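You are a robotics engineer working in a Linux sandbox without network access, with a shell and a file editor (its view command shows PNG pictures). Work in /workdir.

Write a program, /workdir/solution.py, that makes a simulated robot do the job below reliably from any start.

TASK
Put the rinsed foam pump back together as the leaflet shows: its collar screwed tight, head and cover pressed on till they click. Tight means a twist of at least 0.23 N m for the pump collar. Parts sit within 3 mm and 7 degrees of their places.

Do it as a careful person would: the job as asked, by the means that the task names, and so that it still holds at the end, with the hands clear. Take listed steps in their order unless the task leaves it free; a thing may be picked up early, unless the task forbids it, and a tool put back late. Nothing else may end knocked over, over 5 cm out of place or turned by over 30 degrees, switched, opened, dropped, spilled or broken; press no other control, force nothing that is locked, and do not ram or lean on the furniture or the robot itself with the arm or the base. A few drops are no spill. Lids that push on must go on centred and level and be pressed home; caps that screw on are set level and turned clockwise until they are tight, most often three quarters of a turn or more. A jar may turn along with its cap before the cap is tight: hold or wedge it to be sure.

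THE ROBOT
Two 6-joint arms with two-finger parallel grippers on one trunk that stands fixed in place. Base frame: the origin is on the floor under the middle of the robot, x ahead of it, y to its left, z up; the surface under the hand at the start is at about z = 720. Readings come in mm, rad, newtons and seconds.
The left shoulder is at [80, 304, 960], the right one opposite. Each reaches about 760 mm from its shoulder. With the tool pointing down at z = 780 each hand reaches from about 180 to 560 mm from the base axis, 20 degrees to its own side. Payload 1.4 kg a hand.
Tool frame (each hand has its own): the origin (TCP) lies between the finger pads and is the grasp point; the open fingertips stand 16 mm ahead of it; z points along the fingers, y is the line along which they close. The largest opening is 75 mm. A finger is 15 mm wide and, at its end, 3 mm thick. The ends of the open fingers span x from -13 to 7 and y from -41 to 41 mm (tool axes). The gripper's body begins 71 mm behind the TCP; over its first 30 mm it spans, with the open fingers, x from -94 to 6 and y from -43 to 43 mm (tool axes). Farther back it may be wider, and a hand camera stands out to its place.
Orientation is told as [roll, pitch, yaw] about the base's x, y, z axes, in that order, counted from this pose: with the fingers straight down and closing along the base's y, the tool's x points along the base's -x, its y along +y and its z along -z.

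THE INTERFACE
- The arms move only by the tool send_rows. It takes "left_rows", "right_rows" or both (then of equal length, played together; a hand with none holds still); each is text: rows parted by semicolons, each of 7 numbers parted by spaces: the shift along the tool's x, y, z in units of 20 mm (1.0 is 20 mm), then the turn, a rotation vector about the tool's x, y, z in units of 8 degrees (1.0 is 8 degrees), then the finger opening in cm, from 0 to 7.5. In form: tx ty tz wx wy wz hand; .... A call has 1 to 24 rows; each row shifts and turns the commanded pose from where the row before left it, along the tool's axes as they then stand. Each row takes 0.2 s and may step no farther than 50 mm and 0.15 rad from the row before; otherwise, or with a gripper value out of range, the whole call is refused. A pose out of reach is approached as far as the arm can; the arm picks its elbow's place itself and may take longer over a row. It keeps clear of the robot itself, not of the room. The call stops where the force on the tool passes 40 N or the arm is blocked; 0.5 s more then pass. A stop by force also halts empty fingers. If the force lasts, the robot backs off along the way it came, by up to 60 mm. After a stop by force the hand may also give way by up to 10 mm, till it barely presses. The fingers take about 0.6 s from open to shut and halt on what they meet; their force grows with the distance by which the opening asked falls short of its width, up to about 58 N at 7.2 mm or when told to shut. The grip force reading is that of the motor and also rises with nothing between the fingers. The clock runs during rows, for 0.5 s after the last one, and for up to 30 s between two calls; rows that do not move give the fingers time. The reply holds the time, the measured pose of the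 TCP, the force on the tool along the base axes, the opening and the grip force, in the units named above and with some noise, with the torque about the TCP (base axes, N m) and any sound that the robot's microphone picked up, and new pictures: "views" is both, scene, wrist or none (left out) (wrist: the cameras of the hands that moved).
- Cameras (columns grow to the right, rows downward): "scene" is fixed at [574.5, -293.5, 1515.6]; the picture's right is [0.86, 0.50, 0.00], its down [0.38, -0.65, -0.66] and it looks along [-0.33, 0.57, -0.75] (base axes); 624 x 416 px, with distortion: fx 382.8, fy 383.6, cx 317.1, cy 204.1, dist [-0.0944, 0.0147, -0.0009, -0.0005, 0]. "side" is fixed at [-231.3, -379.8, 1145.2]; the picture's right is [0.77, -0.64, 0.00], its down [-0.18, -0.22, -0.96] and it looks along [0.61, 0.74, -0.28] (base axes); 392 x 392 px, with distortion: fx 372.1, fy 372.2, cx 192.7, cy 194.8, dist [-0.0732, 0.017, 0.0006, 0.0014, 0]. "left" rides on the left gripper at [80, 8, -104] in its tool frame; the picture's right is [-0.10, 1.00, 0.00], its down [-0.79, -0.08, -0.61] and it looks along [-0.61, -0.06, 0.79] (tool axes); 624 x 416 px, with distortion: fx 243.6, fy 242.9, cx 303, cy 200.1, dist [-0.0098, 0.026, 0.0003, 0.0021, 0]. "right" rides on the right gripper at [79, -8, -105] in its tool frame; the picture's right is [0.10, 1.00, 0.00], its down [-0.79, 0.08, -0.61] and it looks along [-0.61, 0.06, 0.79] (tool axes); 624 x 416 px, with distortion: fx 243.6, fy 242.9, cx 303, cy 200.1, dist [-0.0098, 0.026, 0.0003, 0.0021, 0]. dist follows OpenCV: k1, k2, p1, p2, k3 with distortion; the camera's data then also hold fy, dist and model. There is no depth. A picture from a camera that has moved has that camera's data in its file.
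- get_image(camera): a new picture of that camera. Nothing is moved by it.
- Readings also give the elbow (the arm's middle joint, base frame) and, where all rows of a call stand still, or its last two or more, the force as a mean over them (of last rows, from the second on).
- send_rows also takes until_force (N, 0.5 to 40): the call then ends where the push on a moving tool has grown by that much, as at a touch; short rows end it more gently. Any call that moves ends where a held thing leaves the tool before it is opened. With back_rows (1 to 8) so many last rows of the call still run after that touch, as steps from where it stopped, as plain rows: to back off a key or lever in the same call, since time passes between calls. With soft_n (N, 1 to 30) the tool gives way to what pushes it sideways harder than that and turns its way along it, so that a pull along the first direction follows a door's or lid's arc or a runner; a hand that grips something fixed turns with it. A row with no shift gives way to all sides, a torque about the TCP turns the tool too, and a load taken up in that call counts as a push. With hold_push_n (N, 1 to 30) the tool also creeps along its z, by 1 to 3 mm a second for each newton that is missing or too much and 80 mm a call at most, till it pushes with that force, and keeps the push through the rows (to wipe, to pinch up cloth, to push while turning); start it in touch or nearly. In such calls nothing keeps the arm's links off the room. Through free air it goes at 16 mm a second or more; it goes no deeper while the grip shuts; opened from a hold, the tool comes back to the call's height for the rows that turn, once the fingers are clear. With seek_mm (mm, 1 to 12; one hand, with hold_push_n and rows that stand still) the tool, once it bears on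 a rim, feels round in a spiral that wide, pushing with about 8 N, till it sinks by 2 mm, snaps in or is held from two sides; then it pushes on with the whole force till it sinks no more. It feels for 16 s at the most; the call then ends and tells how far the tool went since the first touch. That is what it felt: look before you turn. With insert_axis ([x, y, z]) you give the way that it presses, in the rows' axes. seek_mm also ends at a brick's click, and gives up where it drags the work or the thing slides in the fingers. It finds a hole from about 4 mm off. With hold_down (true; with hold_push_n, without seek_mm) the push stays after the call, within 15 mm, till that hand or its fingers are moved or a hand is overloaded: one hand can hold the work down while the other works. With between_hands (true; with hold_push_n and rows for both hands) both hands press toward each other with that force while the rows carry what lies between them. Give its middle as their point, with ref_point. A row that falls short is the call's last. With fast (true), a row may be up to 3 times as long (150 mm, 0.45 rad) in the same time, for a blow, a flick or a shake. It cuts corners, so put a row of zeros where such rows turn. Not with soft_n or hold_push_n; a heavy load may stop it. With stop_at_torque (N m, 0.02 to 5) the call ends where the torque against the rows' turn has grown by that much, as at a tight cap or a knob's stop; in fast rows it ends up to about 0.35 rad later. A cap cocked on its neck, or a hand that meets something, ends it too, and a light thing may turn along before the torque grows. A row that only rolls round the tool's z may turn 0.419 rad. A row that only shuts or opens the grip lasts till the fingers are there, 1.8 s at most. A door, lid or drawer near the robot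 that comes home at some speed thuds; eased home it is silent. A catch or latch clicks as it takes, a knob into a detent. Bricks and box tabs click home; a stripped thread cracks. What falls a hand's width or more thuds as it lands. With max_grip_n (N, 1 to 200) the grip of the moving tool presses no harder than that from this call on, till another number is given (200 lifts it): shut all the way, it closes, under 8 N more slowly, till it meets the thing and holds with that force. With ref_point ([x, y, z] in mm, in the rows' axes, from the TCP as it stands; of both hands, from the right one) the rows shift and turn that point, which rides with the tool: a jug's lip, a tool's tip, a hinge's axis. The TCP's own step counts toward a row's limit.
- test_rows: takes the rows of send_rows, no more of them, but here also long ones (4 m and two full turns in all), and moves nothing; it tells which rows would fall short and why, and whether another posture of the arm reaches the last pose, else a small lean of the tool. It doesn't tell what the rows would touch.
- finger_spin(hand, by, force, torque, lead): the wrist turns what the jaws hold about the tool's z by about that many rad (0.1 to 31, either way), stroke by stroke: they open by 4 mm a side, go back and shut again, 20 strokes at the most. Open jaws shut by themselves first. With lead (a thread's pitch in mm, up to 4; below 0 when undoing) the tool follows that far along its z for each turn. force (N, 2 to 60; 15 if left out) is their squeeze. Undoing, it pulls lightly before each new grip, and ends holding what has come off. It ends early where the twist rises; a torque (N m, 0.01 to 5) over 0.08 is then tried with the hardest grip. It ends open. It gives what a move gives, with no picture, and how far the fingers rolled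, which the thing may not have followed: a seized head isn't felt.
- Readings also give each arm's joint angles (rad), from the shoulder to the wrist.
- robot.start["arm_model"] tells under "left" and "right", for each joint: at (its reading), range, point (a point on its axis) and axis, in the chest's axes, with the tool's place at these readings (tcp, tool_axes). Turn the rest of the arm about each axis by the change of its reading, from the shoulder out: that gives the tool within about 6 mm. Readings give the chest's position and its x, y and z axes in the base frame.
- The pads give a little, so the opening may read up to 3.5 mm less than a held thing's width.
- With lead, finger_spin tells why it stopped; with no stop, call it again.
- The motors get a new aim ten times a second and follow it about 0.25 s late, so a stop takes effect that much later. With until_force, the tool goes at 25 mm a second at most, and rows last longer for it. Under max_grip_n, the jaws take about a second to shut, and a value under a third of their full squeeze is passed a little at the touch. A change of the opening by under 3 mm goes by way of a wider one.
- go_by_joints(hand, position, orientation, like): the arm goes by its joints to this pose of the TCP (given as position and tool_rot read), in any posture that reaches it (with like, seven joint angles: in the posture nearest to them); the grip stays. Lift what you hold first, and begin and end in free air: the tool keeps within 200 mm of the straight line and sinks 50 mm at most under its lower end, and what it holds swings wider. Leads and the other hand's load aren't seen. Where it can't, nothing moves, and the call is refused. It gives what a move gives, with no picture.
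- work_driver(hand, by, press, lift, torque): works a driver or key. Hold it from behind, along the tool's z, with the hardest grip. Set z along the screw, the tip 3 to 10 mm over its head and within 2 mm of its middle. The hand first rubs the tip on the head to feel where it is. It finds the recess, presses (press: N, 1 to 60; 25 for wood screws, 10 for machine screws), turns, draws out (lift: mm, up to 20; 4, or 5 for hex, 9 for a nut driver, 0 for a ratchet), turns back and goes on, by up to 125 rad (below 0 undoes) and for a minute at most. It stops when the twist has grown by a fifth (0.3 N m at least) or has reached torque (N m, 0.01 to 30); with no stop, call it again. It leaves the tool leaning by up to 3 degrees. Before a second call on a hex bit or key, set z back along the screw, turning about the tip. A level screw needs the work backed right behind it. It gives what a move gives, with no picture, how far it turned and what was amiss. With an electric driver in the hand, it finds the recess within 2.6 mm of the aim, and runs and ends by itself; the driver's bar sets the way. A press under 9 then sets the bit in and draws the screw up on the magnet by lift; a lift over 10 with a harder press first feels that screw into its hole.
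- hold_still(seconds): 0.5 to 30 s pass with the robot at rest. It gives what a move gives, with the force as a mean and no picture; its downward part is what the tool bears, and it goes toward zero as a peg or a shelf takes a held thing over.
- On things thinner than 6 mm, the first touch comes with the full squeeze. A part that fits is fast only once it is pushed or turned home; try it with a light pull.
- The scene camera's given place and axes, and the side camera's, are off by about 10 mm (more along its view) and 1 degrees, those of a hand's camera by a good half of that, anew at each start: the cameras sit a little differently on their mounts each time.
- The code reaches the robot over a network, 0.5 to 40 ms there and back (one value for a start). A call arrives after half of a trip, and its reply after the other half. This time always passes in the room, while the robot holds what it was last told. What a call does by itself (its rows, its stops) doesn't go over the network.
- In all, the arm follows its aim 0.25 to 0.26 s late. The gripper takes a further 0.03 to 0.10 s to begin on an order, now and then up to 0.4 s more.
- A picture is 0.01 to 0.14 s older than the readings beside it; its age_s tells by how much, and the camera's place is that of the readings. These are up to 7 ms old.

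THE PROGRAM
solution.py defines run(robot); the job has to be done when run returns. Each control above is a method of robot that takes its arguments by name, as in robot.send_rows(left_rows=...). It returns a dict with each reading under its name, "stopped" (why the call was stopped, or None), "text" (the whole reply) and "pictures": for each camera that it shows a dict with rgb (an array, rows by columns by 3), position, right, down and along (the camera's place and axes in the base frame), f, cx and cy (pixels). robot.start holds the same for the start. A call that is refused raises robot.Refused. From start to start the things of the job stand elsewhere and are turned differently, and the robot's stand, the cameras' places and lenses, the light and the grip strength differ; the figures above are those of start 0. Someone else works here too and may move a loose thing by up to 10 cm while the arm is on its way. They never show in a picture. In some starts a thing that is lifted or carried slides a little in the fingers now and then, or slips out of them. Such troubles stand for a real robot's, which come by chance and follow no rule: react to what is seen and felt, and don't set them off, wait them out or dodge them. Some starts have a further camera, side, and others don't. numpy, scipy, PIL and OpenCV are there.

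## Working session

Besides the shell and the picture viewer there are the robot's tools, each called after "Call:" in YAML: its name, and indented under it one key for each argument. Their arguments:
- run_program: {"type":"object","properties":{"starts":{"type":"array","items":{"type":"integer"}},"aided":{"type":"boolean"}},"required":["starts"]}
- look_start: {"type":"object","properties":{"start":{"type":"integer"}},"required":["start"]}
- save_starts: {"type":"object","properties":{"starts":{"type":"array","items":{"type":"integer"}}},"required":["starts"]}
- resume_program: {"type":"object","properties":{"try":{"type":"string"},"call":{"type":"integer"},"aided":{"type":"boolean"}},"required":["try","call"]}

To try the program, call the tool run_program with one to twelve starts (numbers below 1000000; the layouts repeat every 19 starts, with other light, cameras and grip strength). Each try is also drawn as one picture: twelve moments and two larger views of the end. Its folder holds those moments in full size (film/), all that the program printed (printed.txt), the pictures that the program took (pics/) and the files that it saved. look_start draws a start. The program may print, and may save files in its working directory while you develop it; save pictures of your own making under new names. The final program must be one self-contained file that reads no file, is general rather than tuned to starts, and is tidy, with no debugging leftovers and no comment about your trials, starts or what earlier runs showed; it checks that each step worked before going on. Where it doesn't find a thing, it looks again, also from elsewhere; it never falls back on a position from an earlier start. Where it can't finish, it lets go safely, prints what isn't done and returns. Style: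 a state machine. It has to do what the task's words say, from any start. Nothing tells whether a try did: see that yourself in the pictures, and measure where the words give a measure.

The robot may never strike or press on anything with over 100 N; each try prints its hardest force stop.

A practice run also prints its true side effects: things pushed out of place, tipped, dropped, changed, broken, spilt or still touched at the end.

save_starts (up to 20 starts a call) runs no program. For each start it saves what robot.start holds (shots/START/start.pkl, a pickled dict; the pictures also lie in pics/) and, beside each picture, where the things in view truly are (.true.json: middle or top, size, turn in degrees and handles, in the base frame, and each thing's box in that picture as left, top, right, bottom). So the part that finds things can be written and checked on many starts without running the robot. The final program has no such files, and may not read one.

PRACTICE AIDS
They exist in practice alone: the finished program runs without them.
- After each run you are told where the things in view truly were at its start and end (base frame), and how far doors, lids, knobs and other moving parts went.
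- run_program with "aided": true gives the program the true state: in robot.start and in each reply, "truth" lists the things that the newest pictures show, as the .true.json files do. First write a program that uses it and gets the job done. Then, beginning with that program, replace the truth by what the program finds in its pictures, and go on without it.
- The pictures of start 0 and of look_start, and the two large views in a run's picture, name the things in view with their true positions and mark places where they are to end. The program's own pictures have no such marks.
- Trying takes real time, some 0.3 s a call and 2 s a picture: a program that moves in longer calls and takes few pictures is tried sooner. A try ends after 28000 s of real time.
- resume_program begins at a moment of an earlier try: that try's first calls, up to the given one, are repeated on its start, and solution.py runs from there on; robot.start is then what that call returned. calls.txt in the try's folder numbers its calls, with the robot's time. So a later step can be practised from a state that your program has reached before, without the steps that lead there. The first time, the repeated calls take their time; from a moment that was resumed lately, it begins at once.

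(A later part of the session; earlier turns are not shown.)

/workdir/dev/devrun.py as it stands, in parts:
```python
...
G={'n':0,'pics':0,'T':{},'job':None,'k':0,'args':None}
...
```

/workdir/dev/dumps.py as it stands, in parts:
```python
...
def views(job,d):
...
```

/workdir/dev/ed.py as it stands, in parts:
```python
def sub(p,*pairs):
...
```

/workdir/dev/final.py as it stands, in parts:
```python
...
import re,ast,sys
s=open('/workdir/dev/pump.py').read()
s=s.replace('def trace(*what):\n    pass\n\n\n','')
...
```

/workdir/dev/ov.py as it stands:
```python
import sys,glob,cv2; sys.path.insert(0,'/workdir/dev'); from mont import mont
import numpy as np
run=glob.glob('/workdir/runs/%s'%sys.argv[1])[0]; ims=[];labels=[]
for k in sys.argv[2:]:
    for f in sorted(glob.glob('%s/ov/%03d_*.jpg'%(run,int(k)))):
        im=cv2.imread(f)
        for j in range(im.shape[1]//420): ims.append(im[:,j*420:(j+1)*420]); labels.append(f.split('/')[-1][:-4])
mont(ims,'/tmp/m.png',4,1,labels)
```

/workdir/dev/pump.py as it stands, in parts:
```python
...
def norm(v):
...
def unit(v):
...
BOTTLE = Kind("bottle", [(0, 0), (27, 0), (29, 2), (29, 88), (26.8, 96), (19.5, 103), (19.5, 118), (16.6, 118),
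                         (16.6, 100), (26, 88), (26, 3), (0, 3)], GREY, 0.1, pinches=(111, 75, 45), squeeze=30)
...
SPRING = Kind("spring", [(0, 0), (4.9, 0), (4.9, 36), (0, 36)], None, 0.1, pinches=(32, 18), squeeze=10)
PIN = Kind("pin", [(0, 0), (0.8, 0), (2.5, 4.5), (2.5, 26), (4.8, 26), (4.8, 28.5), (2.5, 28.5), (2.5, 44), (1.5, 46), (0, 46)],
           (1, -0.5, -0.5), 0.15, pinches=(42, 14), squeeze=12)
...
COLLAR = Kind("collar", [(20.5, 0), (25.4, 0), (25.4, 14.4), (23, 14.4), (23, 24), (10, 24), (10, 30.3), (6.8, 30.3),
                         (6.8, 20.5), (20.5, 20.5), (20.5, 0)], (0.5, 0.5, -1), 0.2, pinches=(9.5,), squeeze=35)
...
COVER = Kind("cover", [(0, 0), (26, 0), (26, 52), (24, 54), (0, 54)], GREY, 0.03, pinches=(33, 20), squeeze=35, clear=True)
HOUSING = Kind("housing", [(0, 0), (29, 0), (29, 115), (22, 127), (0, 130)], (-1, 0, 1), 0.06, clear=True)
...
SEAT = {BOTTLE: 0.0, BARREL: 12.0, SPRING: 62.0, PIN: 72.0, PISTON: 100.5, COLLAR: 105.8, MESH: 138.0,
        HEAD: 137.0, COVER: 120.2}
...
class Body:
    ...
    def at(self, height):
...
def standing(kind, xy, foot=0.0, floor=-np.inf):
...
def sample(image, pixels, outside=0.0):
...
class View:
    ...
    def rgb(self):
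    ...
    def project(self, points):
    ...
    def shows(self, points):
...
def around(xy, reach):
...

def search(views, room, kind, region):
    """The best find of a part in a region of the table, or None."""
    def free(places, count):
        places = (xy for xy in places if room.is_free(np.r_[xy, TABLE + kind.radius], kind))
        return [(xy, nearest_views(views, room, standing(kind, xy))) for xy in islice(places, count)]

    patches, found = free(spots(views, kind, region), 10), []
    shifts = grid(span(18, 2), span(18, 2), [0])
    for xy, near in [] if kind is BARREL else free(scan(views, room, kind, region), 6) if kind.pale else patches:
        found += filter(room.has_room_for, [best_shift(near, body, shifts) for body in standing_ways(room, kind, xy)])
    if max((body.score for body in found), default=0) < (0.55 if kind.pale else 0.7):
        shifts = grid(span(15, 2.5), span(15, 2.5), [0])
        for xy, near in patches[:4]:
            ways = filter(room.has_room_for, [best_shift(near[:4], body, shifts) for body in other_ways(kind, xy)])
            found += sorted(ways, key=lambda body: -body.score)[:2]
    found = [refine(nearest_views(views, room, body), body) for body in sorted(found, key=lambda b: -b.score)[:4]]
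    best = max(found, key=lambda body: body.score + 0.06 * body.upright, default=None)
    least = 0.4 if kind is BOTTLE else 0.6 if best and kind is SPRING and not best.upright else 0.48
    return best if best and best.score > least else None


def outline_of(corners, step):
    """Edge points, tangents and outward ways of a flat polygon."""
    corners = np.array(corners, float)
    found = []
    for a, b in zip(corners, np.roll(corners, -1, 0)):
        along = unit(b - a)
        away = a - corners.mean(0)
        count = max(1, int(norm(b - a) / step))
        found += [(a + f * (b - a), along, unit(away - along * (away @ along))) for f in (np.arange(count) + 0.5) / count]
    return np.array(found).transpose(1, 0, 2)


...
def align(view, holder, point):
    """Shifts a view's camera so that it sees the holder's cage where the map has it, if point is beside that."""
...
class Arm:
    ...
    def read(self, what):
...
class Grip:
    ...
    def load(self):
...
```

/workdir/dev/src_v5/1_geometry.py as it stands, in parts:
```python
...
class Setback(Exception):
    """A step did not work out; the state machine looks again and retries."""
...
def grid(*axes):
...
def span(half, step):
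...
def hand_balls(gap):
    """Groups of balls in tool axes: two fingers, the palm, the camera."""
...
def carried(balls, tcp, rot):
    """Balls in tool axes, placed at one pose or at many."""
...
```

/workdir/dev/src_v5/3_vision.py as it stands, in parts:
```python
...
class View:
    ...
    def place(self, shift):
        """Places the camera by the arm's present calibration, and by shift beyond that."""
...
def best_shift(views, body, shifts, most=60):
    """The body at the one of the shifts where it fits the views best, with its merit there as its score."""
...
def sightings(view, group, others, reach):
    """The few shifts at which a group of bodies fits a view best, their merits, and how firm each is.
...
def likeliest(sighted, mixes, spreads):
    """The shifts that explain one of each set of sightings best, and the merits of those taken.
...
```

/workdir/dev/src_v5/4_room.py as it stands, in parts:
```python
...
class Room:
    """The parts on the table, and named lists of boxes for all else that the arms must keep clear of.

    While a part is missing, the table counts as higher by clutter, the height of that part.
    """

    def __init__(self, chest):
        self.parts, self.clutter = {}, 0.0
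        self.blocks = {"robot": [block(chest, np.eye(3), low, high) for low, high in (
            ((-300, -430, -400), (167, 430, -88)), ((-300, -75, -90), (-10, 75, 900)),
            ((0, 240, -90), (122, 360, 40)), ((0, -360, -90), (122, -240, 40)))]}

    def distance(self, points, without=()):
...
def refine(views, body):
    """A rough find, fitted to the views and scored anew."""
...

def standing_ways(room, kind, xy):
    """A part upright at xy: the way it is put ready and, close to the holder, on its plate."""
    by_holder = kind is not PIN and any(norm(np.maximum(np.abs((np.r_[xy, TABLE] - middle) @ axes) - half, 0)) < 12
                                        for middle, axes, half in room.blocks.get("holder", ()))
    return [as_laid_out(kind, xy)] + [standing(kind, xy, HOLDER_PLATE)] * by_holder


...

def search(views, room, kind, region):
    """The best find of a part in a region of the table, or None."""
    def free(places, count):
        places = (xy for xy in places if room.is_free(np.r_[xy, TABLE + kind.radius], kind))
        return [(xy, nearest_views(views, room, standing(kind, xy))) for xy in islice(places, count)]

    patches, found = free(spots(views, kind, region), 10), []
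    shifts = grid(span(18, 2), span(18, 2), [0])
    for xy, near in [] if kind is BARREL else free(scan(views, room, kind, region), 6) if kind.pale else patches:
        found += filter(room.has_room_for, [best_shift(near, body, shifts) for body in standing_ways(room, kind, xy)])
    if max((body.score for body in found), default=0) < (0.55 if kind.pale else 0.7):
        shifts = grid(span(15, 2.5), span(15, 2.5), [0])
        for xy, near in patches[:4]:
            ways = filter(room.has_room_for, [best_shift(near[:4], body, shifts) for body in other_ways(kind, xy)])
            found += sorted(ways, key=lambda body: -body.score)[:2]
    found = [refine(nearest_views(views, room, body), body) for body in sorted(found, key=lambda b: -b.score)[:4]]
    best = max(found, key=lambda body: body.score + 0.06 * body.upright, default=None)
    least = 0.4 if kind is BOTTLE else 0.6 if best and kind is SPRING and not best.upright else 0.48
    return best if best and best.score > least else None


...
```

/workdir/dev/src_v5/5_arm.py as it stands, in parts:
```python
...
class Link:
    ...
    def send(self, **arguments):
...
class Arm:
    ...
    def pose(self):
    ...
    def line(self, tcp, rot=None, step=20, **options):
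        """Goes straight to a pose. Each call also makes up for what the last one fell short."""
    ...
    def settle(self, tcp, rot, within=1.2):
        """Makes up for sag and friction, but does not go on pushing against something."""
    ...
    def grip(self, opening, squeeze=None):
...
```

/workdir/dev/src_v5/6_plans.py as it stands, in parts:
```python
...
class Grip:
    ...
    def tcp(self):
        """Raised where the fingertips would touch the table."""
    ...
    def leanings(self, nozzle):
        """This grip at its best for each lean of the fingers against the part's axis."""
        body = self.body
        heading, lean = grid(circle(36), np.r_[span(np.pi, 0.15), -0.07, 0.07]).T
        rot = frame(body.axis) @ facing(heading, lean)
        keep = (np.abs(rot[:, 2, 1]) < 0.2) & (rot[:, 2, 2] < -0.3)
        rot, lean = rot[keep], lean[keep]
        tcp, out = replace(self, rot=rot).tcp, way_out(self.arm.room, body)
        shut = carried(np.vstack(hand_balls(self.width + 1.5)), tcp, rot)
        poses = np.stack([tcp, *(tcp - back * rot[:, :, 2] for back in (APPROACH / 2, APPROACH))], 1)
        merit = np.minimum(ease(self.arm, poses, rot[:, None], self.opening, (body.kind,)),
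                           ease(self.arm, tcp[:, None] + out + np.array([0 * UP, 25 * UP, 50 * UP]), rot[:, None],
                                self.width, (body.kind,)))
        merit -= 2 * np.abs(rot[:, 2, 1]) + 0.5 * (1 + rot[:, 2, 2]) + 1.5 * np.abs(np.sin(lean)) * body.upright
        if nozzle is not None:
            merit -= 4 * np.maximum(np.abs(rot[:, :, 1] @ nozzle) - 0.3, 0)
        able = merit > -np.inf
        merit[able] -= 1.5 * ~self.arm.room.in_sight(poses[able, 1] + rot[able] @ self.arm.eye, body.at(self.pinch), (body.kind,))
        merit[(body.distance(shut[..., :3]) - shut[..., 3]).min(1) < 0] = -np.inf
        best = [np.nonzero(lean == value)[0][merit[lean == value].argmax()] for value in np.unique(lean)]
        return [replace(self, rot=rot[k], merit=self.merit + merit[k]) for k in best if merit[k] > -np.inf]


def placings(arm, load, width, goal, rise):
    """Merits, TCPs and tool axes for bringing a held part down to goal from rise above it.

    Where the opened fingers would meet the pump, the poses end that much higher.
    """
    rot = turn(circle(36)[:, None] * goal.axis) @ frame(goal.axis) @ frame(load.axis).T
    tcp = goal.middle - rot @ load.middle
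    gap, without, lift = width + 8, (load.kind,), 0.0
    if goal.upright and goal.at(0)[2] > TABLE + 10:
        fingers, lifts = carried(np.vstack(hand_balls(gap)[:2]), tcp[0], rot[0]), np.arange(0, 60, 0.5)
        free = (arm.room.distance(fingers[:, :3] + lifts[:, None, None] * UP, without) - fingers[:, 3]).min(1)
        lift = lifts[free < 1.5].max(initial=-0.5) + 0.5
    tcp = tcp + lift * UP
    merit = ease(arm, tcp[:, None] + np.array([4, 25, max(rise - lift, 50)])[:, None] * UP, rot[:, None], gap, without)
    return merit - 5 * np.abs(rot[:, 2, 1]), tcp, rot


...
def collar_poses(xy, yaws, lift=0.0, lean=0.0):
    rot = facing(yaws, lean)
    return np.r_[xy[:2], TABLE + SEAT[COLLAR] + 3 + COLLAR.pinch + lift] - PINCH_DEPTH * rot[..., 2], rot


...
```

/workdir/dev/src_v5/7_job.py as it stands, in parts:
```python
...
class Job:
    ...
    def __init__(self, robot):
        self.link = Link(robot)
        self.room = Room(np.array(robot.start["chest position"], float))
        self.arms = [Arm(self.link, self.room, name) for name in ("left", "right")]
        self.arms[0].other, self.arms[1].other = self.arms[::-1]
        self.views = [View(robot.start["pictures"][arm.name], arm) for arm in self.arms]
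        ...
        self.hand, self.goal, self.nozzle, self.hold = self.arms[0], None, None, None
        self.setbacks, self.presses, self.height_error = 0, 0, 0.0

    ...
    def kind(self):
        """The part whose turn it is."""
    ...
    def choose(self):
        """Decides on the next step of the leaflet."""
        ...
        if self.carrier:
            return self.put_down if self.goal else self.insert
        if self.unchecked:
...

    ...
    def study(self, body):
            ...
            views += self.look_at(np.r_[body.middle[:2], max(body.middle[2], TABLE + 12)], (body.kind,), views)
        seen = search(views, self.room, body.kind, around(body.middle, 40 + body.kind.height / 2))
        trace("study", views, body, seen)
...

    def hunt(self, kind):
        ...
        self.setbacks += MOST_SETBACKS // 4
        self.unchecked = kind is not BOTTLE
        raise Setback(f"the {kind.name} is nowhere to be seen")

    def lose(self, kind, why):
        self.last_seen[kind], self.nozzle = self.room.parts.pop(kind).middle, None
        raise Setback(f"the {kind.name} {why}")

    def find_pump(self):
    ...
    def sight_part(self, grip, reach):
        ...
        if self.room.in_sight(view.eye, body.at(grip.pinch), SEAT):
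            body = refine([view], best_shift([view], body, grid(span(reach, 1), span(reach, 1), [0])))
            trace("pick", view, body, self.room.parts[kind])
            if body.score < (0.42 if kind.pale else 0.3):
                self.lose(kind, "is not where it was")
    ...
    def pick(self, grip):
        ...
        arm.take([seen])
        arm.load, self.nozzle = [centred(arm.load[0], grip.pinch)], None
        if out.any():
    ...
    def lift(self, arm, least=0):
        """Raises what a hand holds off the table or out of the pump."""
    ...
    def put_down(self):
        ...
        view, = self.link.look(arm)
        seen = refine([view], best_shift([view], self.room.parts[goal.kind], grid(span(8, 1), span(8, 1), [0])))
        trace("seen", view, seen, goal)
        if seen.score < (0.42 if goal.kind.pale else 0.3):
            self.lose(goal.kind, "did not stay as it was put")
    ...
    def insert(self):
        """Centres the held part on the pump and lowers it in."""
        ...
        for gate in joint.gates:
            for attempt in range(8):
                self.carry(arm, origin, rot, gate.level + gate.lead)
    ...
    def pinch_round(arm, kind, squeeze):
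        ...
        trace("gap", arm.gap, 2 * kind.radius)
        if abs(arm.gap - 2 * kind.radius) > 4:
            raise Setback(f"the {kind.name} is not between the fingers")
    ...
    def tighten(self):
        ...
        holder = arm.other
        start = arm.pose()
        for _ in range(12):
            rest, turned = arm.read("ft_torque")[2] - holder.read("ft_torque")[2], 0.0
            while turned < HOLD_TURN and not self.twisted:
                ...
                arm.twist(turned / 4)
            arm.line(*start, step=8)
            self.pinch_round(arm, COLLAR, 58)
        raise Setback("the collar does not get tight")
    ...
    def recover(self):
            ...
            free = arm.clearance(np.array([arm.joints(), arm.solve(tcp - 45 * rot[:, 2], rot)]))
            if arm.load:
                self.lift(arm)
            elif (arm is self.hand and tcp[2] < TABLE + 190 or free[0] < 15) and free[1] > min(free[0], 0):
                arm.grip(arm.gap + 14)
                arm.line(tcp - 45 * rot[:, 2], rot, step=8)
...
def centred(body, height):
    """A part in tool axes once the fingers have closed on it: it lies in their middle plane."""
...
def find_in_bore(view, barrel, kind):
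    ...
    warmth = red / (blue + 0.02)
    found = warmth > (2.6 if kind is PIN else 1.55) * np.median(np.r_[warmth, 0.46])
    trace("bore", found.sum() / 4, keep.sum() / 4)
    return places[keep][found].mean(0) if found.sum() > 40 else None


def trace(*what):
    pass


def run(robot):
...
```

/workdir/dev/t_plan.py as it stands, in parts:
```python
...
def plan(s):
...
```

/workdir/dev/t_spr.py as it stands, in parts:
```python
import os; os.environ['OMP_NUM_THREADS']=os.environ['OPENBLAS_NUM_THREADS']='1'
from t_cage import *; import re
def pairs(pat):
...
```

```bash
cd /workdir/dev; cat > t_spr2.py <<'E'
import os; os.environ['OMP_NUM_THREADS']=os.environ['OPENBLAS_NUM_THREADS']='1'
from t_spr import *
src=open('/workdir/dev/pump.py').read(); f=src[src.index('def search('):src.index('def outline_of')].replace('best.score > least','True'); exec(f,pump.__dict__)
def coil(views,b):
    out=[]
    for v in views:
        ex=unit(np.cross(b.axis,v.eye-b.middle)); hs=np.arange(0,36,0.4)
        P=b.at(0)+hs[:,None,None]*b.axis+np.arange(-4,4.1,1)[None,:,None]*ex
        im=sample(np.log(v.rgb.mean(2)+0.3),v.project(P)); im=(im-cv2.GaussianBlur(im,(1,0),sigmaX=0.1,sigmaY=6))*v.shows(P)
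        pw=[np.abs((im*np.exp(2j*np.pi*hs/p)[:,None]).mean(0)).mean() for p in np.arange(2.8,3.9,0.1)]
        out.append((round(float(max(pw)),3),round(float(2.8+0.1*np.argmax(pw)),1)))
    return out
n=0
for run,k in pairs(sys.argv[1]):
    n+=1
    if run=='039_start10' and k>30 and n%6: continue
    (j1,d1),(job,d)=load(run,k-1),load(run,k); vs=views(j1,d1)+views(job,d); H=job.room.blocks['holder']
    if len(vs)!=2: continue
    # where both cameras look
    A=sum(np.eye(3)-np.outer(a,a) for a in [v.axes[:,2] for v in vs]); 
    t=d['T'].get('spring') or d1['T'].get('spring')
    P=np.mean([v.eye+v.axes[:,2]*(730-v.eye[2])/v.axes[2,2] for v in vs],0)
    if t is not None and all(v.shows(np.array(t['centre'])) and norm(v.eye-t['centre'])<270 for v in vs): P=np.array(t['centre'],float)
    for v in vs: align(v,H,P)
    job.room.parts.pop(SPRING,None)
    b=pump.search(vs,job.room,SPRING,around(P,58))
    if b is None: continue
    true=t is not None and norm((b.middle-t['centre'])[:2])<24
    o='%s %d %s %.2f z%.1f %s'%(run[1:],k,'TRUE ' if true else 'false',b.score,b.axis[2],coil(vs,b))
    if true:
        job.room.parts[HOUSING]=standing(COVER,b.middle); c=pump.search(vs,job.room,SPRING,around(P,58))
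        if c: o+=' | false %.2f z%.1f %s'%(c.score,c.axis[2],coil(vs,c))
    print(o,flush=True)
E
(python3 t_spr2.py '03[67]_*' > /tmp/a.txt 2>&1 & python3 t_spr2.py '03[89]_*' > /tmp/b.txt 2>&1; wait); cat /tmp/a.txt /tmp/b.txt | awk '{ if ($3=="TRUE" || $4>0.35) print }' | cut -c1-150 | head -70
```

```text
36_start109 2 TRUE  0.57 z1.0 [(0.003, 3.2), (0.004, 3.2)] | false 0.31 z1.0 [(0.006, 3.5), (0.0, 2.8)]
36_start14 2 TRUE  0.68 z1.0 [(0.019, 3.2), (0.006, 3.7)] | false 0.16 z1.0 [(0.001, 3.2), (0.001, 3.6)]
36_start14 10 TRUE  0.58 z1.0 [(0.025, 3.4), (0.003, 3.6)] | false 0.00 z1.0 [(0.0, 3.8), (0.0, 2.8)]
36_start14 23 TRUE  0.48 z1.0 [(0.008, 3.4), (0.003, 3.2)] | false 0.09 z1.0 [(0.002, 3.3), (0.0, 3.8)]
36_start33 2 TRUE  0.72 z1.0 [(0.022, 3.2), (0.027, 3.2)] | false 0.06 z1.0 [(0.002, 3.3), (0.003, 3.2)]
36_start33 8 false 0.38 z-0.0 [(0.004, 3.5), (0.005, 3.5)]
36_start33 13 TRUE  0.72 z1.0 [(0.068, 3.3), (0.006, 3.4)] | false 0.13 z1.0 [(0.012, 3.2), (0.0, 2.8)]
36_start33 15 TRUE  0.69 z1.0 [(0.052, 3.4), (0.003, 3.8)] | false 0.09 z1.0 [(0.011, 3.1), (0.0, 2.8)]
36_start33 28 TRUE  0.69 z1.0 [(0.003, 3.4), (0.026, 3.3)] | false 0.16 z1.0 [(0.0, 2.8), (0.006, 3.3)]
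36_start33 30 TRUE  0.77 z1.0 [(0.053, 3.4), (0.032, 3.1)] | false 0.66 z-0.1 [(0.0, 2.8), (0.004, 3.1)]
36_start52 2 TRUE  0.80 z1.0 [(0.02, 3.2), (0.051, 3.2)] | false 0.25 z0.0 [(0.003, 3.7), (0.004, 3.6)]
36_start52 6 TRUE  0.72 z1.0 [(0.064, 3.4), (0.004, 3.4)] | false 0.30 z0.1 [(0.004, 3.6), (0.0, 2.8)]
36_start71 2 TRUE  0.54 z1.0 [(0.006, 3.4), (0.006, 3.8)] | false 0.18 z0.0 [(0.002, 3.6), (0.0, 2.9)]
36_start71 17 TRUE  0.66 z1.0 [(0.006, 3.3), (0.006, 3.5)] | false 0.31 z1.0 [(0.002, 3.1), (0.005, 3.8)]
36_start71 19 TRUE  0.63 z1.0 [(0.005, 3.2), (0.007, 3.2)] | false 0.32 z1.0 [(0.002, 3.5), (0.006, 3.8)]
36_start90 2 TRUE  0.71 z1.0 [(0.017, 3.1), (0.026, 3.2)] | false 0.26 z1.0 [(0.004, 3.8), (0.006, 3.8)]
36_start90 7 TRUE  0.72 z1.0 [(0.0, 3.5), (0.059, 3.4)] | false 0.09 z1.0 [(0.0, 2.8), (0.008, 3.6)]
36_start90 9 TRUE  0.71 z1.0 [(0.06, 3.4), (0.005, 3.8)] | false 0.31 z0.0 [(0.002, 3.6), (0.0, 3.8)]
36_start90 18 TRUE  0.70 z1.0 [(0.073, 3.4), (0.003, 3.3)] | false 0.44 z-0.0 [(0.0, 2.8), (0.009, 3.7)]
36_start90 20 TRUE  0.77 z1.0 [(0.06, 3.4), (0.023, 3.1)] | false 0.25 z1.0 [(0.001, 3.1), (0.002, 2.8)]
36_start90 26 TRUE  0.52 z-0.1 [(0.077, 3.2), (0.019, 3.5)] | false 0.41 z0.0 [(0.001, 2.8), (0.001, 3.8)]
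37_start109 2 TRUE  0.61 z1.0 [(0.005, 3.3), (0.003, 3.7)] | false 0.31 z1.0 [(0.001, 3.8), (0.0, 2.8)]
37_start14 2 TRUE  0.59 z1.0 [(0.007, 3.4), (0.001, 3.7)] | false 0.31 z1.0 [(0.001, 3.5), (0.001, 3.8)]
37_start14 7 TRUE  0.53 z1.0 [(0.023, 3.3), (0.006, 3.8)] | false 0.18 z1.0 [(0.001, 3.8), (0.001, 3.8)]
37_start14 9 TRUE  0.67 z1.0 [(0.036, 3.4), (0.003, 3.0)] | false 0.21 z1.0 [(0.004, 3.5), (0.0, 2.8)]
37_start14 14 TRUE  0.36 z1.0 [(0.002, 3.6), (0.003, 3.7)] | false 0.11 z1.0 [(0.004, 3.7), (0.001, 3.5)]
37_start14 19 TRUE  0.49 z1.0 [(0.007, 3.3), (0.003, 3.5)] | false 0.29 z1.0 [(0.001, 3.5), (0.002, 3.8)]
37_start14 22 TRUE  0.55 z1.0 [(0.024, 3.4), (0.003, 3.4)] | false 0.17 z0.0 [(0.001, 3.8), (0.005, 3.8)]
37_start14 24 TRUE  0.64 z1.0 [(0.02, 3.3), (0.002, 3.3)] | false 0.20 z1.0 [(0.006, 3.8), (0.003, 3.6)]
37_start14 29 TRUE  0.50 z1.0 [(0.022, 3.4), (0.003, 3.4)] | false 0.15 z1.0 [(0.008, 3.8), (0.003, 3.6)]
37_start14 31 TRUE  0.61 z1.0 [(0.022, 3.4), (0.004, 3.4)] | false 0.24 z1.0 [(0.004, 2.9), (0.002, 3.6)]
37_start14 36 TRUE  0.58 z1.0 [(0.023, 3.4), (0.003, 3.5)] | false 0.17 z1.0 [(0.005, 3.1), (0.002, 3.8)]
37_start14 38 TRUE  0.60 z1.0 [(0.022, 3.4), (0.005, 3.5)] | false 0.17 z1.0 [(0.006, 2.9), (0.002, 3.8)]
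37_start14 43 TRUE  0.49 z1.0 [(0.022, 3.3), (0.004, 3.8)] | false 0.20 z1.0 [(0.005, 3.0), (0.003, 3.8)]
37_start14 45 TRUE  0.63 z1.0 [(0.005, 3.4), (0.008, 3.5)] | false 0.49 z0.0 [(0.016, 3.8), (0.004, 3.8)]
37_start33 2 TRUE  0.57 z1.0 [(0.003, 3.7), (0.025, 3.4)] | false 0.32 z1.0 [(0.004, 3.7), (0.003, 3.8)]
37_start33 11 TRUE  0.55 z1.0 [(0.003, 3.5), (0.039, 3.6)] | false 0.43 z-0.1 [(0.001, 3.5), (0.005, 3.5)]
37_start33 13 TRUE  0.57 z1.0 [(0.004, 3.6), (0.02, 3.4)] | false 0.15 z1.0 [(0.001, 3.4), (0.006, 3.8)]
37_start33 20 TRUE  0.72 z1.0 [(0.03, 3.3), (0.003, 3.3)] | false 0.33 z0.0 [(0.002, 3.5), (0.008, 3.8)]
37_start33 22 TRUE  0.73 z1.0 [(0.022, 3.3), (0.023, 3.3)] | false 0.37 z0.0 [(0.002, 3.5), (0.0, 2.8)]
37_start33 29 TRUE  0.71 z1.0 [(0.021, 3.2), (0.024, 3.3)] | false 0.11 z-0.0 [(0.001, 3.8), (0.003, 2.9)]
37_start33 31 TRUE  0.75 z1.0 [(0.06, 3.3), (0.024, 3.4)] | false 0.25 z0.0 [(0.008, 3.8), (0.002, 3.6)]
37_start33 36 TRUE  0.72 z1.0 [(0.021, 3.2), (0.026, 3.3)] | false 0.20 z1.0 [(0.002, 2.8), (0.002, 3.1)]
37_start33 38 TRUE  0.74 z1.0 [(0.066, 3.3), (0.029, 3.3)] | false 0.35 z-0.0 [(0.002, 3.0), (0.0, 2.8)]
37_start33 43 false 0.47 z0.0 [(0.005, 3.8), (0.002, 3.8)]
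37_start33 55 TRUE  0.73 z1.0 [(0.016, 3.2), (0.025, 3.4)] | false 0.09 z-0.1 [(0.002, 3.5), (0.002, 3.4)]
37_start33 57 TRUE  0.75 z1.0 [(0.053, 3.4), (0.025, 3.3)] | false 0.13 z-0.1 [(0.002, 3.4), (0.005, 3.8)]
37_start52 2 TRUE  0.79 z1.0 [(0.052, 3.2), (0.052, 3.2)] | false 0.17 z1.0 [(0.008, 2.8), (0.008, 2.8)]
37_start52 6 TRUE  0.60 z1.0 [(0.005, 3.7), (0.022, 3.3)] | false 0.20 z1.0 [(0.003, 3.0), (0.005, 3.8)]
37_start52 8 TRUE  0.74 z1.0 [(0.055, 3.3), (0.025, 3.3)] | false 0.35 z1.0 [(0.001, 3.6), (0.003, 3.8)]
37_start52 13 TRUE  0.72 z1.0 [(0.018, 3.2), (0.029, 3.3)] | false 0.00 z1.0 [(0.001, 3.8), (0.0, 2.8)]
37_start52 15 TRUE  0.72 z1.0 [(0.059, 3.3), (0.023, 3.2)] | false 0.26 z1.0 [(0.001, 3.2), (0.003, 3.7)]
37_start52 20 TRUE  0.73 z1.0 [(0.075, 3.3), (0.003, 3.4)] | false 0.24 z0.0 [(0.003, 3.8), (0.002, 3.4)]
37_start52 22 TRUE  0.75 z1.0 [(0.053, 3.3), (0.026, 3.3)] | false 0.07 z-0.0 [(0.002, 3.4), (0.006, 3.8)]
37_start52 27 TRUE  0.74 z1.0 [(0.064, 3.3), (0.021, 3.2)] | false 0.05 z1.0 [(0.001, 3.5), (0.003, 3.7)]
37_start52 29 TRUE  0.71 z1.0 [(0.055, 3.3), (0.026, 3.2)] | false 0.08 z-0.1 [(0.002, 3.8), (0.006, 3.8)]
37_start52 36 TRUE  0.75 z1.0 [(0.028, 3.3), (0.027, 3.2)] | false 0.23 z0.0 [(0.003, 3.8), (0.001, 3.7)]
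37_start52 38 TRUE  0.75 z1.0 [(0.052, 3.3), (0.025, 3.3)] | false 0.36 z1.0 [(0.001, 3.6), (0.004, 3.5)]
37_start71 2 TRUE  0.55 z1.0 [(0.013, 3.3), (0.009, 3.2)] | false 0.22 z-0.1 [(0.002, 3.4), (0.0, 3.7)]
37_start71 5 TRUE  0.57 z1.0 [(0.009, 3.4), (0.007, 3.2)] | false 0.33 z-0.0 [(0.001, 2.9), (0.002, 3.8)]
37_start71 7 TRUE  0.60 z1.0 [(0.005, 3.3), (0.007, 3.2)] | false 0.00 z1.0 [(0.0, 2.8), (0.0, 2.8)]
37_start90 2 TRUE  0.79 z1.0 [(0.049, 3.2), (0.022, 3.4)] | false 0.17 z1.0 [(0.001, 3.8), (0.003, 3.3)]
37_start90 7 TRUE  0.66 z1.0 [(0.005, 3.6), (0.02, 3.4)] | false 0.11 z1.0 [(0.009, 3.0), (0.004, 3.8)]
37_start90 9 TRUE  0.73 z1.0 [(0.088, 3.4), (0.018, 3.3)] | false 0.31 z1.0 [(0.006, 3.7), (0.003, 3.8)]
37_start90 16 TRUE  0.60 z0.1 [(0.005, 3.4), (0.004, 3.8)] | false 0.55 z-0.0 [(0.002, 3.5), (0.0, 2.8)]
37_start90 20 TRUE  0.75 z1.0 [(0.029, 3.2), (0.027, 3.2)] | false 0.24 z1.0 [(0.002, 3.8), (0.004, 3.8)]
37_start90 22 TRUE  0.75 z1.0 [(0.054, 3.3), (0.025, 3.3)] | false 0.32 z-0.1 [(0.002, 3.7), (0.0, 2.8)]
37_start90 30 TRUE  0.73 z1.0 [(0.021, 3.2), (0.025, 3.3)] | false 0.28 z1.0 [(0.002, 3.5), (0.004, 3.8)]
37_start90 32 TRUE  0.78 z1.0 [(0.05, 3.3), (0.028, 3.3)] | false 0.41 z1.0 [(0.002, 3.8), (0.003, 3.1)]
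37_start90 41 TRUE  0.66 z1.0 [(0.02, 3.2), (0.003, 3.8)] | false 0.25 z1.0 [(0.0, 2.8), (0.005, 3.8)]
```

```bash
cd /workdir/runs; ls 039_start6 039_start6/film | head -30; sed -n '413,416p;434,441p;459,469p' 039_start6/calls.txt | cut -c1-220; sed -n 155,164p 039_start13/log.txt | cut -c1-200; sed -n 186,200p 039_start13/log.txt | cut -c1-200; sed -n 278,290p 039_start13/log.txt | cut -c1-260
```

```text
039_start6:
calls.txt
film
film.png
log.txt
ov
pics
printed.txt
solution.py

039_start6/film:
00_0s.png
01_37s.png
02_102s.png
03_155s.png
04_215s.png
05_302s.png
06_375s.png
07_514s.png
08_711s.png
09_875s.png
10_1029s.png
11_1154s.png
413 721.3 s send_rows
414 722.6 s send_rows
415 723.4 s send_rows
416 724.1 s send_rows
434 737.6 s send_rows
435 738.5 s send_rows
436 739.2 s send_rows
437 740.0 s send_rows
438 740.7 s send_rows
439 741.5 s send_rows
440 742.4 s send_rows
441 743.9 s send_rows
459 757.6 s send_rows
460 758.4 s send_rows
461 759.1 s send_rows
462 760.0 s send_rows
463 760.8 s send_rows
464 761.5 s send_rows
465 762.3 s send_rows
466 763.0 s send_rows
467 763.8 s send_rows
468 765.2 s send_rows
469 766.0 s send_rows
  caught
  057_cmp_barrel m1.0/0.8/0.4/0.5 foot40.2 d[0.9 0.1] tilt0.2 lift-6.4 bot0.80 bar0.88 T foot40 d[-4. -4.] tilt6
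    steer 0.7/4.2/1 0.8/2.9/1 0.8/1.5/2 0.6/0.8/1 0.5/-0.9/2 1.1/-2.1/0 4.2/15.5/2 10.7/13.8/3
  caught
setback: the barrel does not go in
RECOVER barrel call591 real992 sim651
   [592] heard: thud
INSERT barrel call592 real998 sim654
  058_cmp_barrel m0.6/0.8/0.6/0.7 foot143.0 d[-17.    5.5] tilt1.7 lift-0.8 bot0.60 bar0.97 T foot137 d[-19.   2.] tilt7
  059_cmp_barrel m0.9/0.8/0.6/0.6 foot129.7 d[0.8 0.2] tilt0.4 lift-2.4 bot0.68 bar0.94 T foot125 d[-1. -3.] tilt7
  067_cmp_barrel m1.0/0.8/0.5/0.4 foot41.2 d[0.7 5.1] tilt0.5 lift-5.7 bot0.70 bar0.87 T foot40 d[-5. -2.] tilt9
    steer 4.5/5.2/-1 2.3/3.8/0 1.0/2.0/1 0.5/0.7/0 1.0/-0.4/1 1.3/-0.9/1 4.8/16.5/2 13.0/15.9/4
  caught
setback: the barrel does not go in
RECOVER barrel call697 real1168 sim753
INSERT barrel call698 real1172 sim756
  068_cmp_barrel m0.8/0.8/0.5/0.6 foot139.4 d[-1.  -1.6] tilt0.3 lift-0.7 bot0.59 bar0.93 T foot134 d[-5. -7.] tilt10
  069_cmp_barrel m0.8/0.8/0.5/0.6 foot129.6 d[0.6 0. ] tilt0.1 lift-2.4 bot0.60 bar0.93 T foot126 d[-4. -5.] tilt10
  070_cmp_barrel m0.8/0.8/0.4/0.3 foot40.0 d[0.7 2.5] tilt0.7 lift-3.7 bot0.58 bar0.80 T foot37 d[-5. -4.] tilt9
    steer 2.3/4.0/-0 2.6/1.8/-0 1.5/1.5/0 0.7/0.9/1 0.5/-0.6/1 0.7/-2.2/1 0.1/2.6/1 1.2/2.0/-0 1.3/1.3/3 1.5/1.2/0 1.0/1.2/-1 0.2/1.4/1 0.8/1.2/-2 0.3/1.2/2 1.0/0.9/2 1.0/1.0/2 0.7/1.3/2 0.6/1.3/2 0.6
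CHECK barrel call732 real1220 sim789
  071_cmp_barrel m0.9/0.9/0.4/0.8 CHECK -0.5 tilt0.3 bot0.73 bar0.95 T 0.0 tilt0
FETCH spring call733 real1224 sim790
  grip l pinch32 play22 aside0 lean0.07 m1.9 
  072_pick_spring l d[-0.9  1.  -0. ] s0.53 tilt0 T[-1.  -0.5 -0.1] 0
    steer 0.21(0.21,-0.17,82)
    steer 0.27(0.23,-0.25,81)
    steer 0.26(0.26,-0.20,80)
    steer 0.32(0.29,-0.29,79)
    steer 0.54(0.54,-0.48,77)
LOWER_PUMP mesh call994 real1839 sim1228
   [1007] stopped in row 1 (left hand): the force on the tool passed its limit at 40 N (the readings are from after the stop); the commanded pose is now the measured one
    steer 0.0/5.9/-1 0.3/3.5/-0 1.0/1.5/3 3.6/1.4/6
CHECK_COLLAR mesh call1009 real1891 sim1250
  100_cmp_collar m1.2/0.8/1.1/0.8 CHECK -1.6 tilt0.9 bot0.62 pis0.91 col0.92 T 0.0 tilt0
FETCH mesh call1013 real1901 sim1258
  grip l pinch18 play22 aside0 lean0.00 m1.9 
  101_pick_mesh l d[-1.2  2.3 -0.1] s0.72 tilt0 T[-0.9  0.3 -0.1] 0
```

```bash
cd /workdir/dev; PYTHONPATH=. python3 - <<'E'
from ed import *
sub('6_plans.py',
("""    Where the opened fingers would meet the pump, the poses end that much higher.""","""    Where the fingers, shut or opened, would meet the pump, the poses end that much higher."""),
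("""        fingers, lifts = carried(np.vstack(hand_balls(gap)[:2]), tcp[0], rot[0]), np.arange(0, 60, 0.5)
""","""        fingers = carried(np.vstack(hand_balls(width)[:2] + hand_balls(gap)[:2]), tcp[0], rot[0])
        lifts = np.arange(0, 60, 0.5)
"""),
("""        if nozzle is not None:
            merit -=""","""        merit -= 8 * np.maximum(np.abs(rot @ unit(self.arm.eye) @ body.axis) - 0.88, 0) * (not body.kind.stands)
        if nozzle is not None:
            merit -="""),
("TABLE + SEAT[COLLAR] + 3 + COLLAR.pinch + lift","TABLE + SEAT[COLLAR] + COLLAR.pinch + lift"))
sub('4_room.py',
("""def standing_ways(""","""def locate(view, body, reach):
    \"\"\"A body found anew in one picture, up to reach mm from where it is believed to be.\"\"\"
    (moved,), _ = likeliest([sightings(view, [body], (), reach)], [(1,)], [(reach / 2, reach / 2, 2.5)])
    return refine([view], replace(body, middle=body.middle + moved))


def standing_ways("""),
("""def search(views, room, kind, region):
    \"\"\"The best find of a part in a region of the table, or None.\"\"\"
""","""def search(views, room, kind, region, expected=None):
    \"\"\"The best find of a part in a region of the table, or None. Less will do where it is expected.\"\"\"
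"""),
("""    best = max(found, key=lambda body: body.score + 0.06 * body.upright, default=None)
    least = 0.4 if kind is BOTTLE else 0.6 if best and kind is SPRING and not best.upright else 0.48
    return best if best and best.score > least else None
""","""    found = [body for body in found if sum(k is kind and norm(body.middle - at) < 12 for k, at in room.missed) < 3]
    best = max(found, key=lambda body: body.score + 0.06 * body.upright, default=None)
    if best is None:
        return None
    least = 0.4 if kind is BOTTLE else 0.58 if kind is SPRING and not best.upright else 0.48
    if expected is not None and norm(best.middle - expected) < 15:
        least = 0.42 if kind.pale else 0.38
    return best if best.score > least else None
"""),
("""    While a part is missing, the table counts as higher by clutter, the height of that part.
""","""    While a part is missing, the table counts as higher by clutter, the height of that part. Each
    time that a part is not where it seemed to be, it is noted in missed with that place.
"""),
("self.parts, self.clutter = {}, 0.0","self.parts, self.clutter, self.missed = {}, 0.0, []"))
sub('7_job.py',
("around(body.middle, 40 + body.kind.height / 2))","around(body.middle, 40 + body.kind.height / 2), body.middle)"),
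("""        self.unchecked = kind is not BOTTLE
""","""        self.unchecked, self.room.missed = kind is not BOTTLE, []
"""),
("""        raise Setback(f"the {kind.name} {why}")
""","""        self.room.missed.append((kind, self.last_seen[kind]))
        raise Setback(f"the {kind.name} {why}")
"""),
("body = refine([view], best_shift([view], body, grid(span(reach, 1), span(reach, 1), [0])))","body = locate(view, body, reach)"),
("seen = refine([view], best_shift([view], self.room.parts[goal.kind], grid(span(8, 1), span(8, 1), [0])))","seen = locate(view, self.room.parts[goal.kind], 12)"),
("return self.put_down if self.goal else self.insert","return self.put_down if self.goal else self.insert if self.jams < 2 else self.set_aside"),
("self.setbacks, self.presses, self.height_error = 0, 0, 0.0","self.setbacks, self.jams, self.presses, self.height_error = 0, 0, 0, 0.0"),
("arm.load, self.nozzle = [centred(arm.load[0], grip.pinch)], None","arm.load, self.nozzle, self.jams = [centred(arm.load[0], grip.pinch)], None, 0"),
("""            if arm.load:
                self.lift(arm)
""","""            if arm.load:
                self.jams += 1
                self.lift(arm)
"""),
("for attempt in range(8):","for attempt in range(6):"),
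("""        start = arm.pose()
        for _ in range(12):
""","""        (tcp, rot), (origin, axes) = arm.pose(), holder.pose()
        start = (tcp - origin) @ axes
        for _ in range(12):
"""),
("""            arm.line(*start, step=8)
""","""            origin, axes = holder.pose()
            arm.settle(origin + axes @ start, rot)
            trace("regrip", origin + axes @ start - tcp, arm.pose()[0] - tcp)
"""),
("if abs(arm.gap - 2 * kind.radius) > 4:","if not -7.5 < arm.gap - 2 * kind.radius < 4:"),
("""    found = warmth > (2.6 if kind is PIN else 1.55) * np.median(np.r_[warmth, 0.46])
    trace("bore", found.sum() / 4, keep.sum() / 4)
    return places[keep][found].mean(0) if found.sum() > 40 else None
""","""    found = warmth > (2.6 if kind is PIN else 1.55) * np.median(np.r_[warmth, 0.46])
    trace("bore", found.sum() / 4, keep.sum() / 4)
    if found.sum() < 40:
        return None
    off = places[keep][found].mean(0)
    spoke = norm(places[keep] - off)
    hollow = red[(spoke > 3) & (spoke < 5)].mean() > 1.1 * red[spoke < 2].mean()
    return off if kind is PIN or hollow or norm(off) > 4.5 else None
"""))
E
sh build.sh; cat > t_loc.py <<'E'
import os; os.environ['OMP_NUM_THREADS']=os.environ['OPENBLAS_NUM_THREADS']='1'
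from t_cage import *
import collections,time
R=collections.defaultdict(list); t0=time.time()
for f in sorted(glob.glob('/workdir/runs/%s/ov/*_pick_*.jpg'%sys.argv[1])+glob.glob('/workdir/runs/%s/ov/*_seen_b[ao]*.jpg'%sys.argv[1])):
    run=f.split('/')[3]; k=int(f.split('/')[-1][:3])
    job,d=load(run,k)
    v,=views(job,d); was=d['was']; old=d['seen']; t=d['T'].get(was.kind.name); key=was.kind.name+('' if was.upright else '-')
    if 'seen' in f:
        if d['pump'] and (was.kind is BOTTLE or was.upright): continue
        was=job.room.parts[was.kind]
    align(v,job.room.blocks['holder'],was.middle)
    b=locate(v,was,12 if 'seen' in f else 16)
    if t is None or norm((was.middle-t['centre'])[:2])>28: R[key+' gone'].append(b.score); continue
    R[key].append(b.score)
    if norm(b.middle-old.middle)>2 or b.score<0.4: print(run[1:],k,key,'s %.2f old %.2f'%(b.score,old.score),'was',was.middle-t['centre'],'new',b.middle-t['centre'],'old',old.middle-t['centre'])
np.set_printoptions(precision=2)
print(*['%s n%d %s;'%(k,len(R[k]),np.percentile(R[k],[0,10,50,100])) for k in sorted(R)],time.time()-t0)
E
(python3 t_loc.py '038_*' > /tmp/a.txt 2>&1 & python3 t_loc.py '039_*' > /tmp/b.txt 2>&1; wait); cat /tmp/a.txt /tmp/b.txt
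```

```text
38_start4 8 barrel- s 0.66 old 0.58 was [ 9.4 -2.7 -0.3] new [ 0.6 -1.   0.3] old [-1.2 -6.1  1.5]
38_start4 62 head s 0.37 old 0.37 was [-1.2  3.2 -0.8] new [ 0.6  3.4 -0.3] old [ 0.6  3.2 -0.6]
barrel- n26 [0.59 0.62 0.68 0.73]; barrel- gone n1 [-0.01 -0.01 -0.01 -0.01]; bottle n25 [0.44 0.55 0.61 0.79]; collar n12 [0.59 0.63 0.68 0.75]; cover n10 [0.69 0.71 0.74 0.77]; cover gone n6 [0.01 0.1  0.24 0.34]; head n11 [0.37 0.4  0.45 0.54]; mesh n8 [0.63 0.65 0.71 0.75]; mesh gone n1 [0. 0. 0. 0.]; mesh- n4 [0.66 0.67 0.72 0.75]; pin n12 [0.67 0.71 0.74 0.76]; piston n12 [0.56 0.6  0.65 0.75]; piston gone n1 [0. 0. 0. 0.]; spring n10 [0.54 0.6  0.68 0.72]; spring- n8 [0.45 0.52 0.66 0.73]; 34.23054766654968
39_start10 3 bottle s 0.57 old 0.58 was [-5.  -5.2  0. ] new [-7.9 -9.9  2.7] old [-11.5 -14.5   1.4]
39_start13 6 barrel- s 0.60 old 0.58 was [ 0.3  0.6 -2.4] new [ 1.9  1.  -1.7] old [ 8.1  4.5 -4.6]
39_start13 7 barrel- s 0.48 old 0.43 was [ 8.1  4.5 -4.6] new [ 1.7  0.7 -1.3] old [11.1  6.3 -5.4]
39_start17 44 head s 0.38 old 0.37 was [-11.4  12.3  -0.6] new [-8.4 17.8 -1.7] old [-8.2 18.1 -1. ]
39_start17 45 head s 0.36 old 0.35 was [-8.2 18.1 -1. ] new [-7.8 19.7 -1.8] old [-8.7 17.4 -1.2]
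39_start6 8 barrel- s 0.09 old 0.12 was [ 17.1 -12.2   0.7] new [ 16.1 -13.    0.4] old [ 14.8 -18.8   0.7]
barrel- n22 [0.09 0.49 0.64 0.71]; bottle n15 [0.51 0.52 0.6  0.79]; collar n14 [0.46 0.57 0.66 0.76]; cover n12 [0.48 0.64 0.71 0.79]; head n16 [0.36 0.41 0.6  0.73]; mesh n10 [0.66 0.7  0.73 0.77]; mesh gone n1 [-0.01 -0.01 -0.01 -0.01]; mesh- n2 [0.75 0.75 0.76 0.76]; pin n14 [0.71 0.73 0.75 0.76]; piston n14 [0.61 0.66 0.71 0.74]; piston gone n1 [0.01 0.01 0.01 0.01]; spring n12 [0.53 0.61 0.67 0.73]; 30.24528431892395
```

```bash
cd /workdir/dev; python3 ov.py 039_start6 8 && cp /tmp/m.png /tmp/m1.png; python3 ov.py 039_start17 44 45; python3 -c "
import cv2,numpy as np
a=cv2.imread('/tmp/m1.png')[:,:420]; b=cv2.imread('/tmp/m.png')[:,:840]; cv2.imwrite('/tmp/m.png',np.hstack([a,b]))"
```

```text
(no output)
```

View /tmp/m.png

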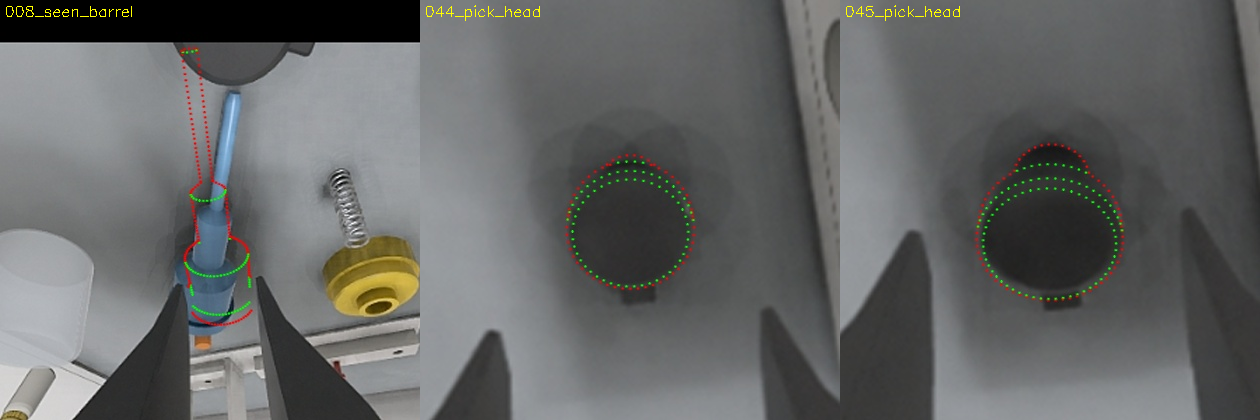

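```bash
cd /workdir/runs; grep -n -B6 -A3 'left the fingers' 0[23]*/log.txt | cut -c1-230 | head -30; python3 - <<'E'
import re,glob
H=dict(barrel=140,spring=146,pin=146,piston=146,collar=172,mesh=166,head=176,cover=184)
for lg in sorted(glob.glob('/workdir/runs/03[4-9]_*/log.txt')):
    s=open(lg).read()
    for m in re.finditer(r'gap [^\n]*\nINSERT (\w+)[^\n]*\n +(\d+)_cmp\S+ \S+ foot(\S+) d\[(.*?)\] tilt(\S+) lift(\S+)(.*)',s):
        df=float(m[3])-H[m[1]]
        if abs(df)>7.5 or float(m[5])>5: print(lg[14:-8],m[1],m[2],'dfoot %.1f d[%s] tilt %s lift %s'%(df,m[4],m[5],m[6]),m[7][-32:])
E
```

```text
038_start6/log.txt-111-CHECK_COLLAR mesh call396 real983 sim681
038_start6/log.txt-112-  048_cmp_collar m1.5/0.8/1.0/0.8 CHECK -1.2 tilt0.8 bot0.85 pis0.77 col0.93 T 0.0 tilt0
038_start6/log.txt-113-LIFT_PUMP mesh call400 real993 sim691
038_start6/log.txt-114-  049_seen_collar l d[1.3 1.7 0.1] s2.51 tilt0 T[14.4 -5.   0.1] 0
038_start6/log.txt-115-  gap 49.5 50.8
038_start6/log.txt-116-   [412] stopped in row 10 (left hand): the held thing left the tool; the commanded pose is now the measured one
038_start6/log.txt:117:setback: the collar left the fingers
038_start6/log.txt-118-RECOVER mesh call412 real1025 sim720
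038_start6/log.txt-119-FIND_PUMP mesh call412 real1025 sim720
038_start6/log.txt-120-  050 hunt bottle at [270. 100.] None T [249. 103. 779.]
034_start0 barrel 008 dfoot -8.0 d[3.9 1.6] tilt 2.7 lift -1.4 bar0.73 T foot132 d[4. 2.] tilt3
034_start2 barrel 005 dfoot -10.3 d[0.7 7.8] tilt 0.5 lift -0.5 bar0.67 T foot127 d[4. 8.] tilt1
034_start3 collar 037 dfoot 4.0 d[2.5 0.7] tilt 6.9 lift 0.2 col0.80 T foot177 d[4. 1.] tilt9
038_start11 mesh 041 dfoot 7.8 d[-4.8 -2. ] tilt 1.3 lift 3.6 s0.48 T foot173 d[-4. -2.] tilt1
038_start11 head 046 dfoot 8.4 d[ 0.6 -2.1] tilt 0.7 lift 2.1 hea0.81 T foot183 d[1. 1.] tilt1
038_start9 mesh 049 dfoot 8.3 d[-3.   2.3] tilt 1.1 lift 3.4 s0.38 T foot176 d[-1.  1.] tilt1
```

```bash
cd /workdir/dev; PYTHONPATH=. python3 - <<'E'
from ed import *
sub('7_job.py',("if body.score < (0.42 if kind.pale else 0.3):","if body.score < (0.38 if kind.pale else 0.25):"),
("if seen.score < (0.42 if goal.kind.pale else 0.3):","if seen.score < (0.38 if goal.kind.pale else 0.25):"))
E
sh build.sh; cat > drops.py <<'E'
"""Dev only: lets held things fall, the way a slip does."""
import os,re,devrun; from devrun import *
def dropper(plan):
    def hook(job):
        m=re.search(r'start(\d+)',os.getcwd()); s=int(m[1]) if m else 0
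        todo=list(plan.get(s,'').split()); rng=np.random.default_rng(s); rb=job.link.robot; send=rb.send_rows; print('DROPS',s,todo)
        def send_rows(**kw):
            arm=job.carrier; key=arm and arm.name+'_rows'
            name=arm and ('pump' if len(arm.load)>1 else arm.load[0].kind.name)
            if name in todo and key in kw and len(kw)==1:
                rows=kw[key].split(';')
                if len(rows)>4 and (rng.random()<0.45 or G.get('skipped')):
                    todo.remove(name); G['skipped']=False; n=rng.integers(2,len(rows)+1); gap=arm.gap
                    send(**{key:';'.join(rows[:n])}); send(**{key:'0 0 0 0 0 0 %.2f'%min(7.5,gap/10+0.9)}); send(**{key:';'.join(['0 0 0 0 0 0 %.2f'%min(7.5,gap/10+0.9)]*3)})
                    r=send(**{key:'0 0 0 0 0 0 0'}); print('DROPPED',name,'row',n,'of',len(rows),'at',np.round(r[arm.name+'_position']),'gap',r[arm.name+'_finger_gap']); return r
                G['skipped']=len(rows)>4
            return send(**kw)
        rb.send_rows=send_rows
    return hook
E
cat > ../solution.py <<'E'
import sys; sys.path.insert(0,'/workdir/dev')
import devrun,drops
PLAN={29:'',19:'bottle spring collar head',20:'barrel pin pump cover',22:'bottle piston mesh cover',24:'barrel spring pump head',26:'pin piston collar mesh',32:'pump head cover'}
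def run(robot): devrun.run(robot,20,drops.dropper(PLAN))
E
```

```text
(no output)
```

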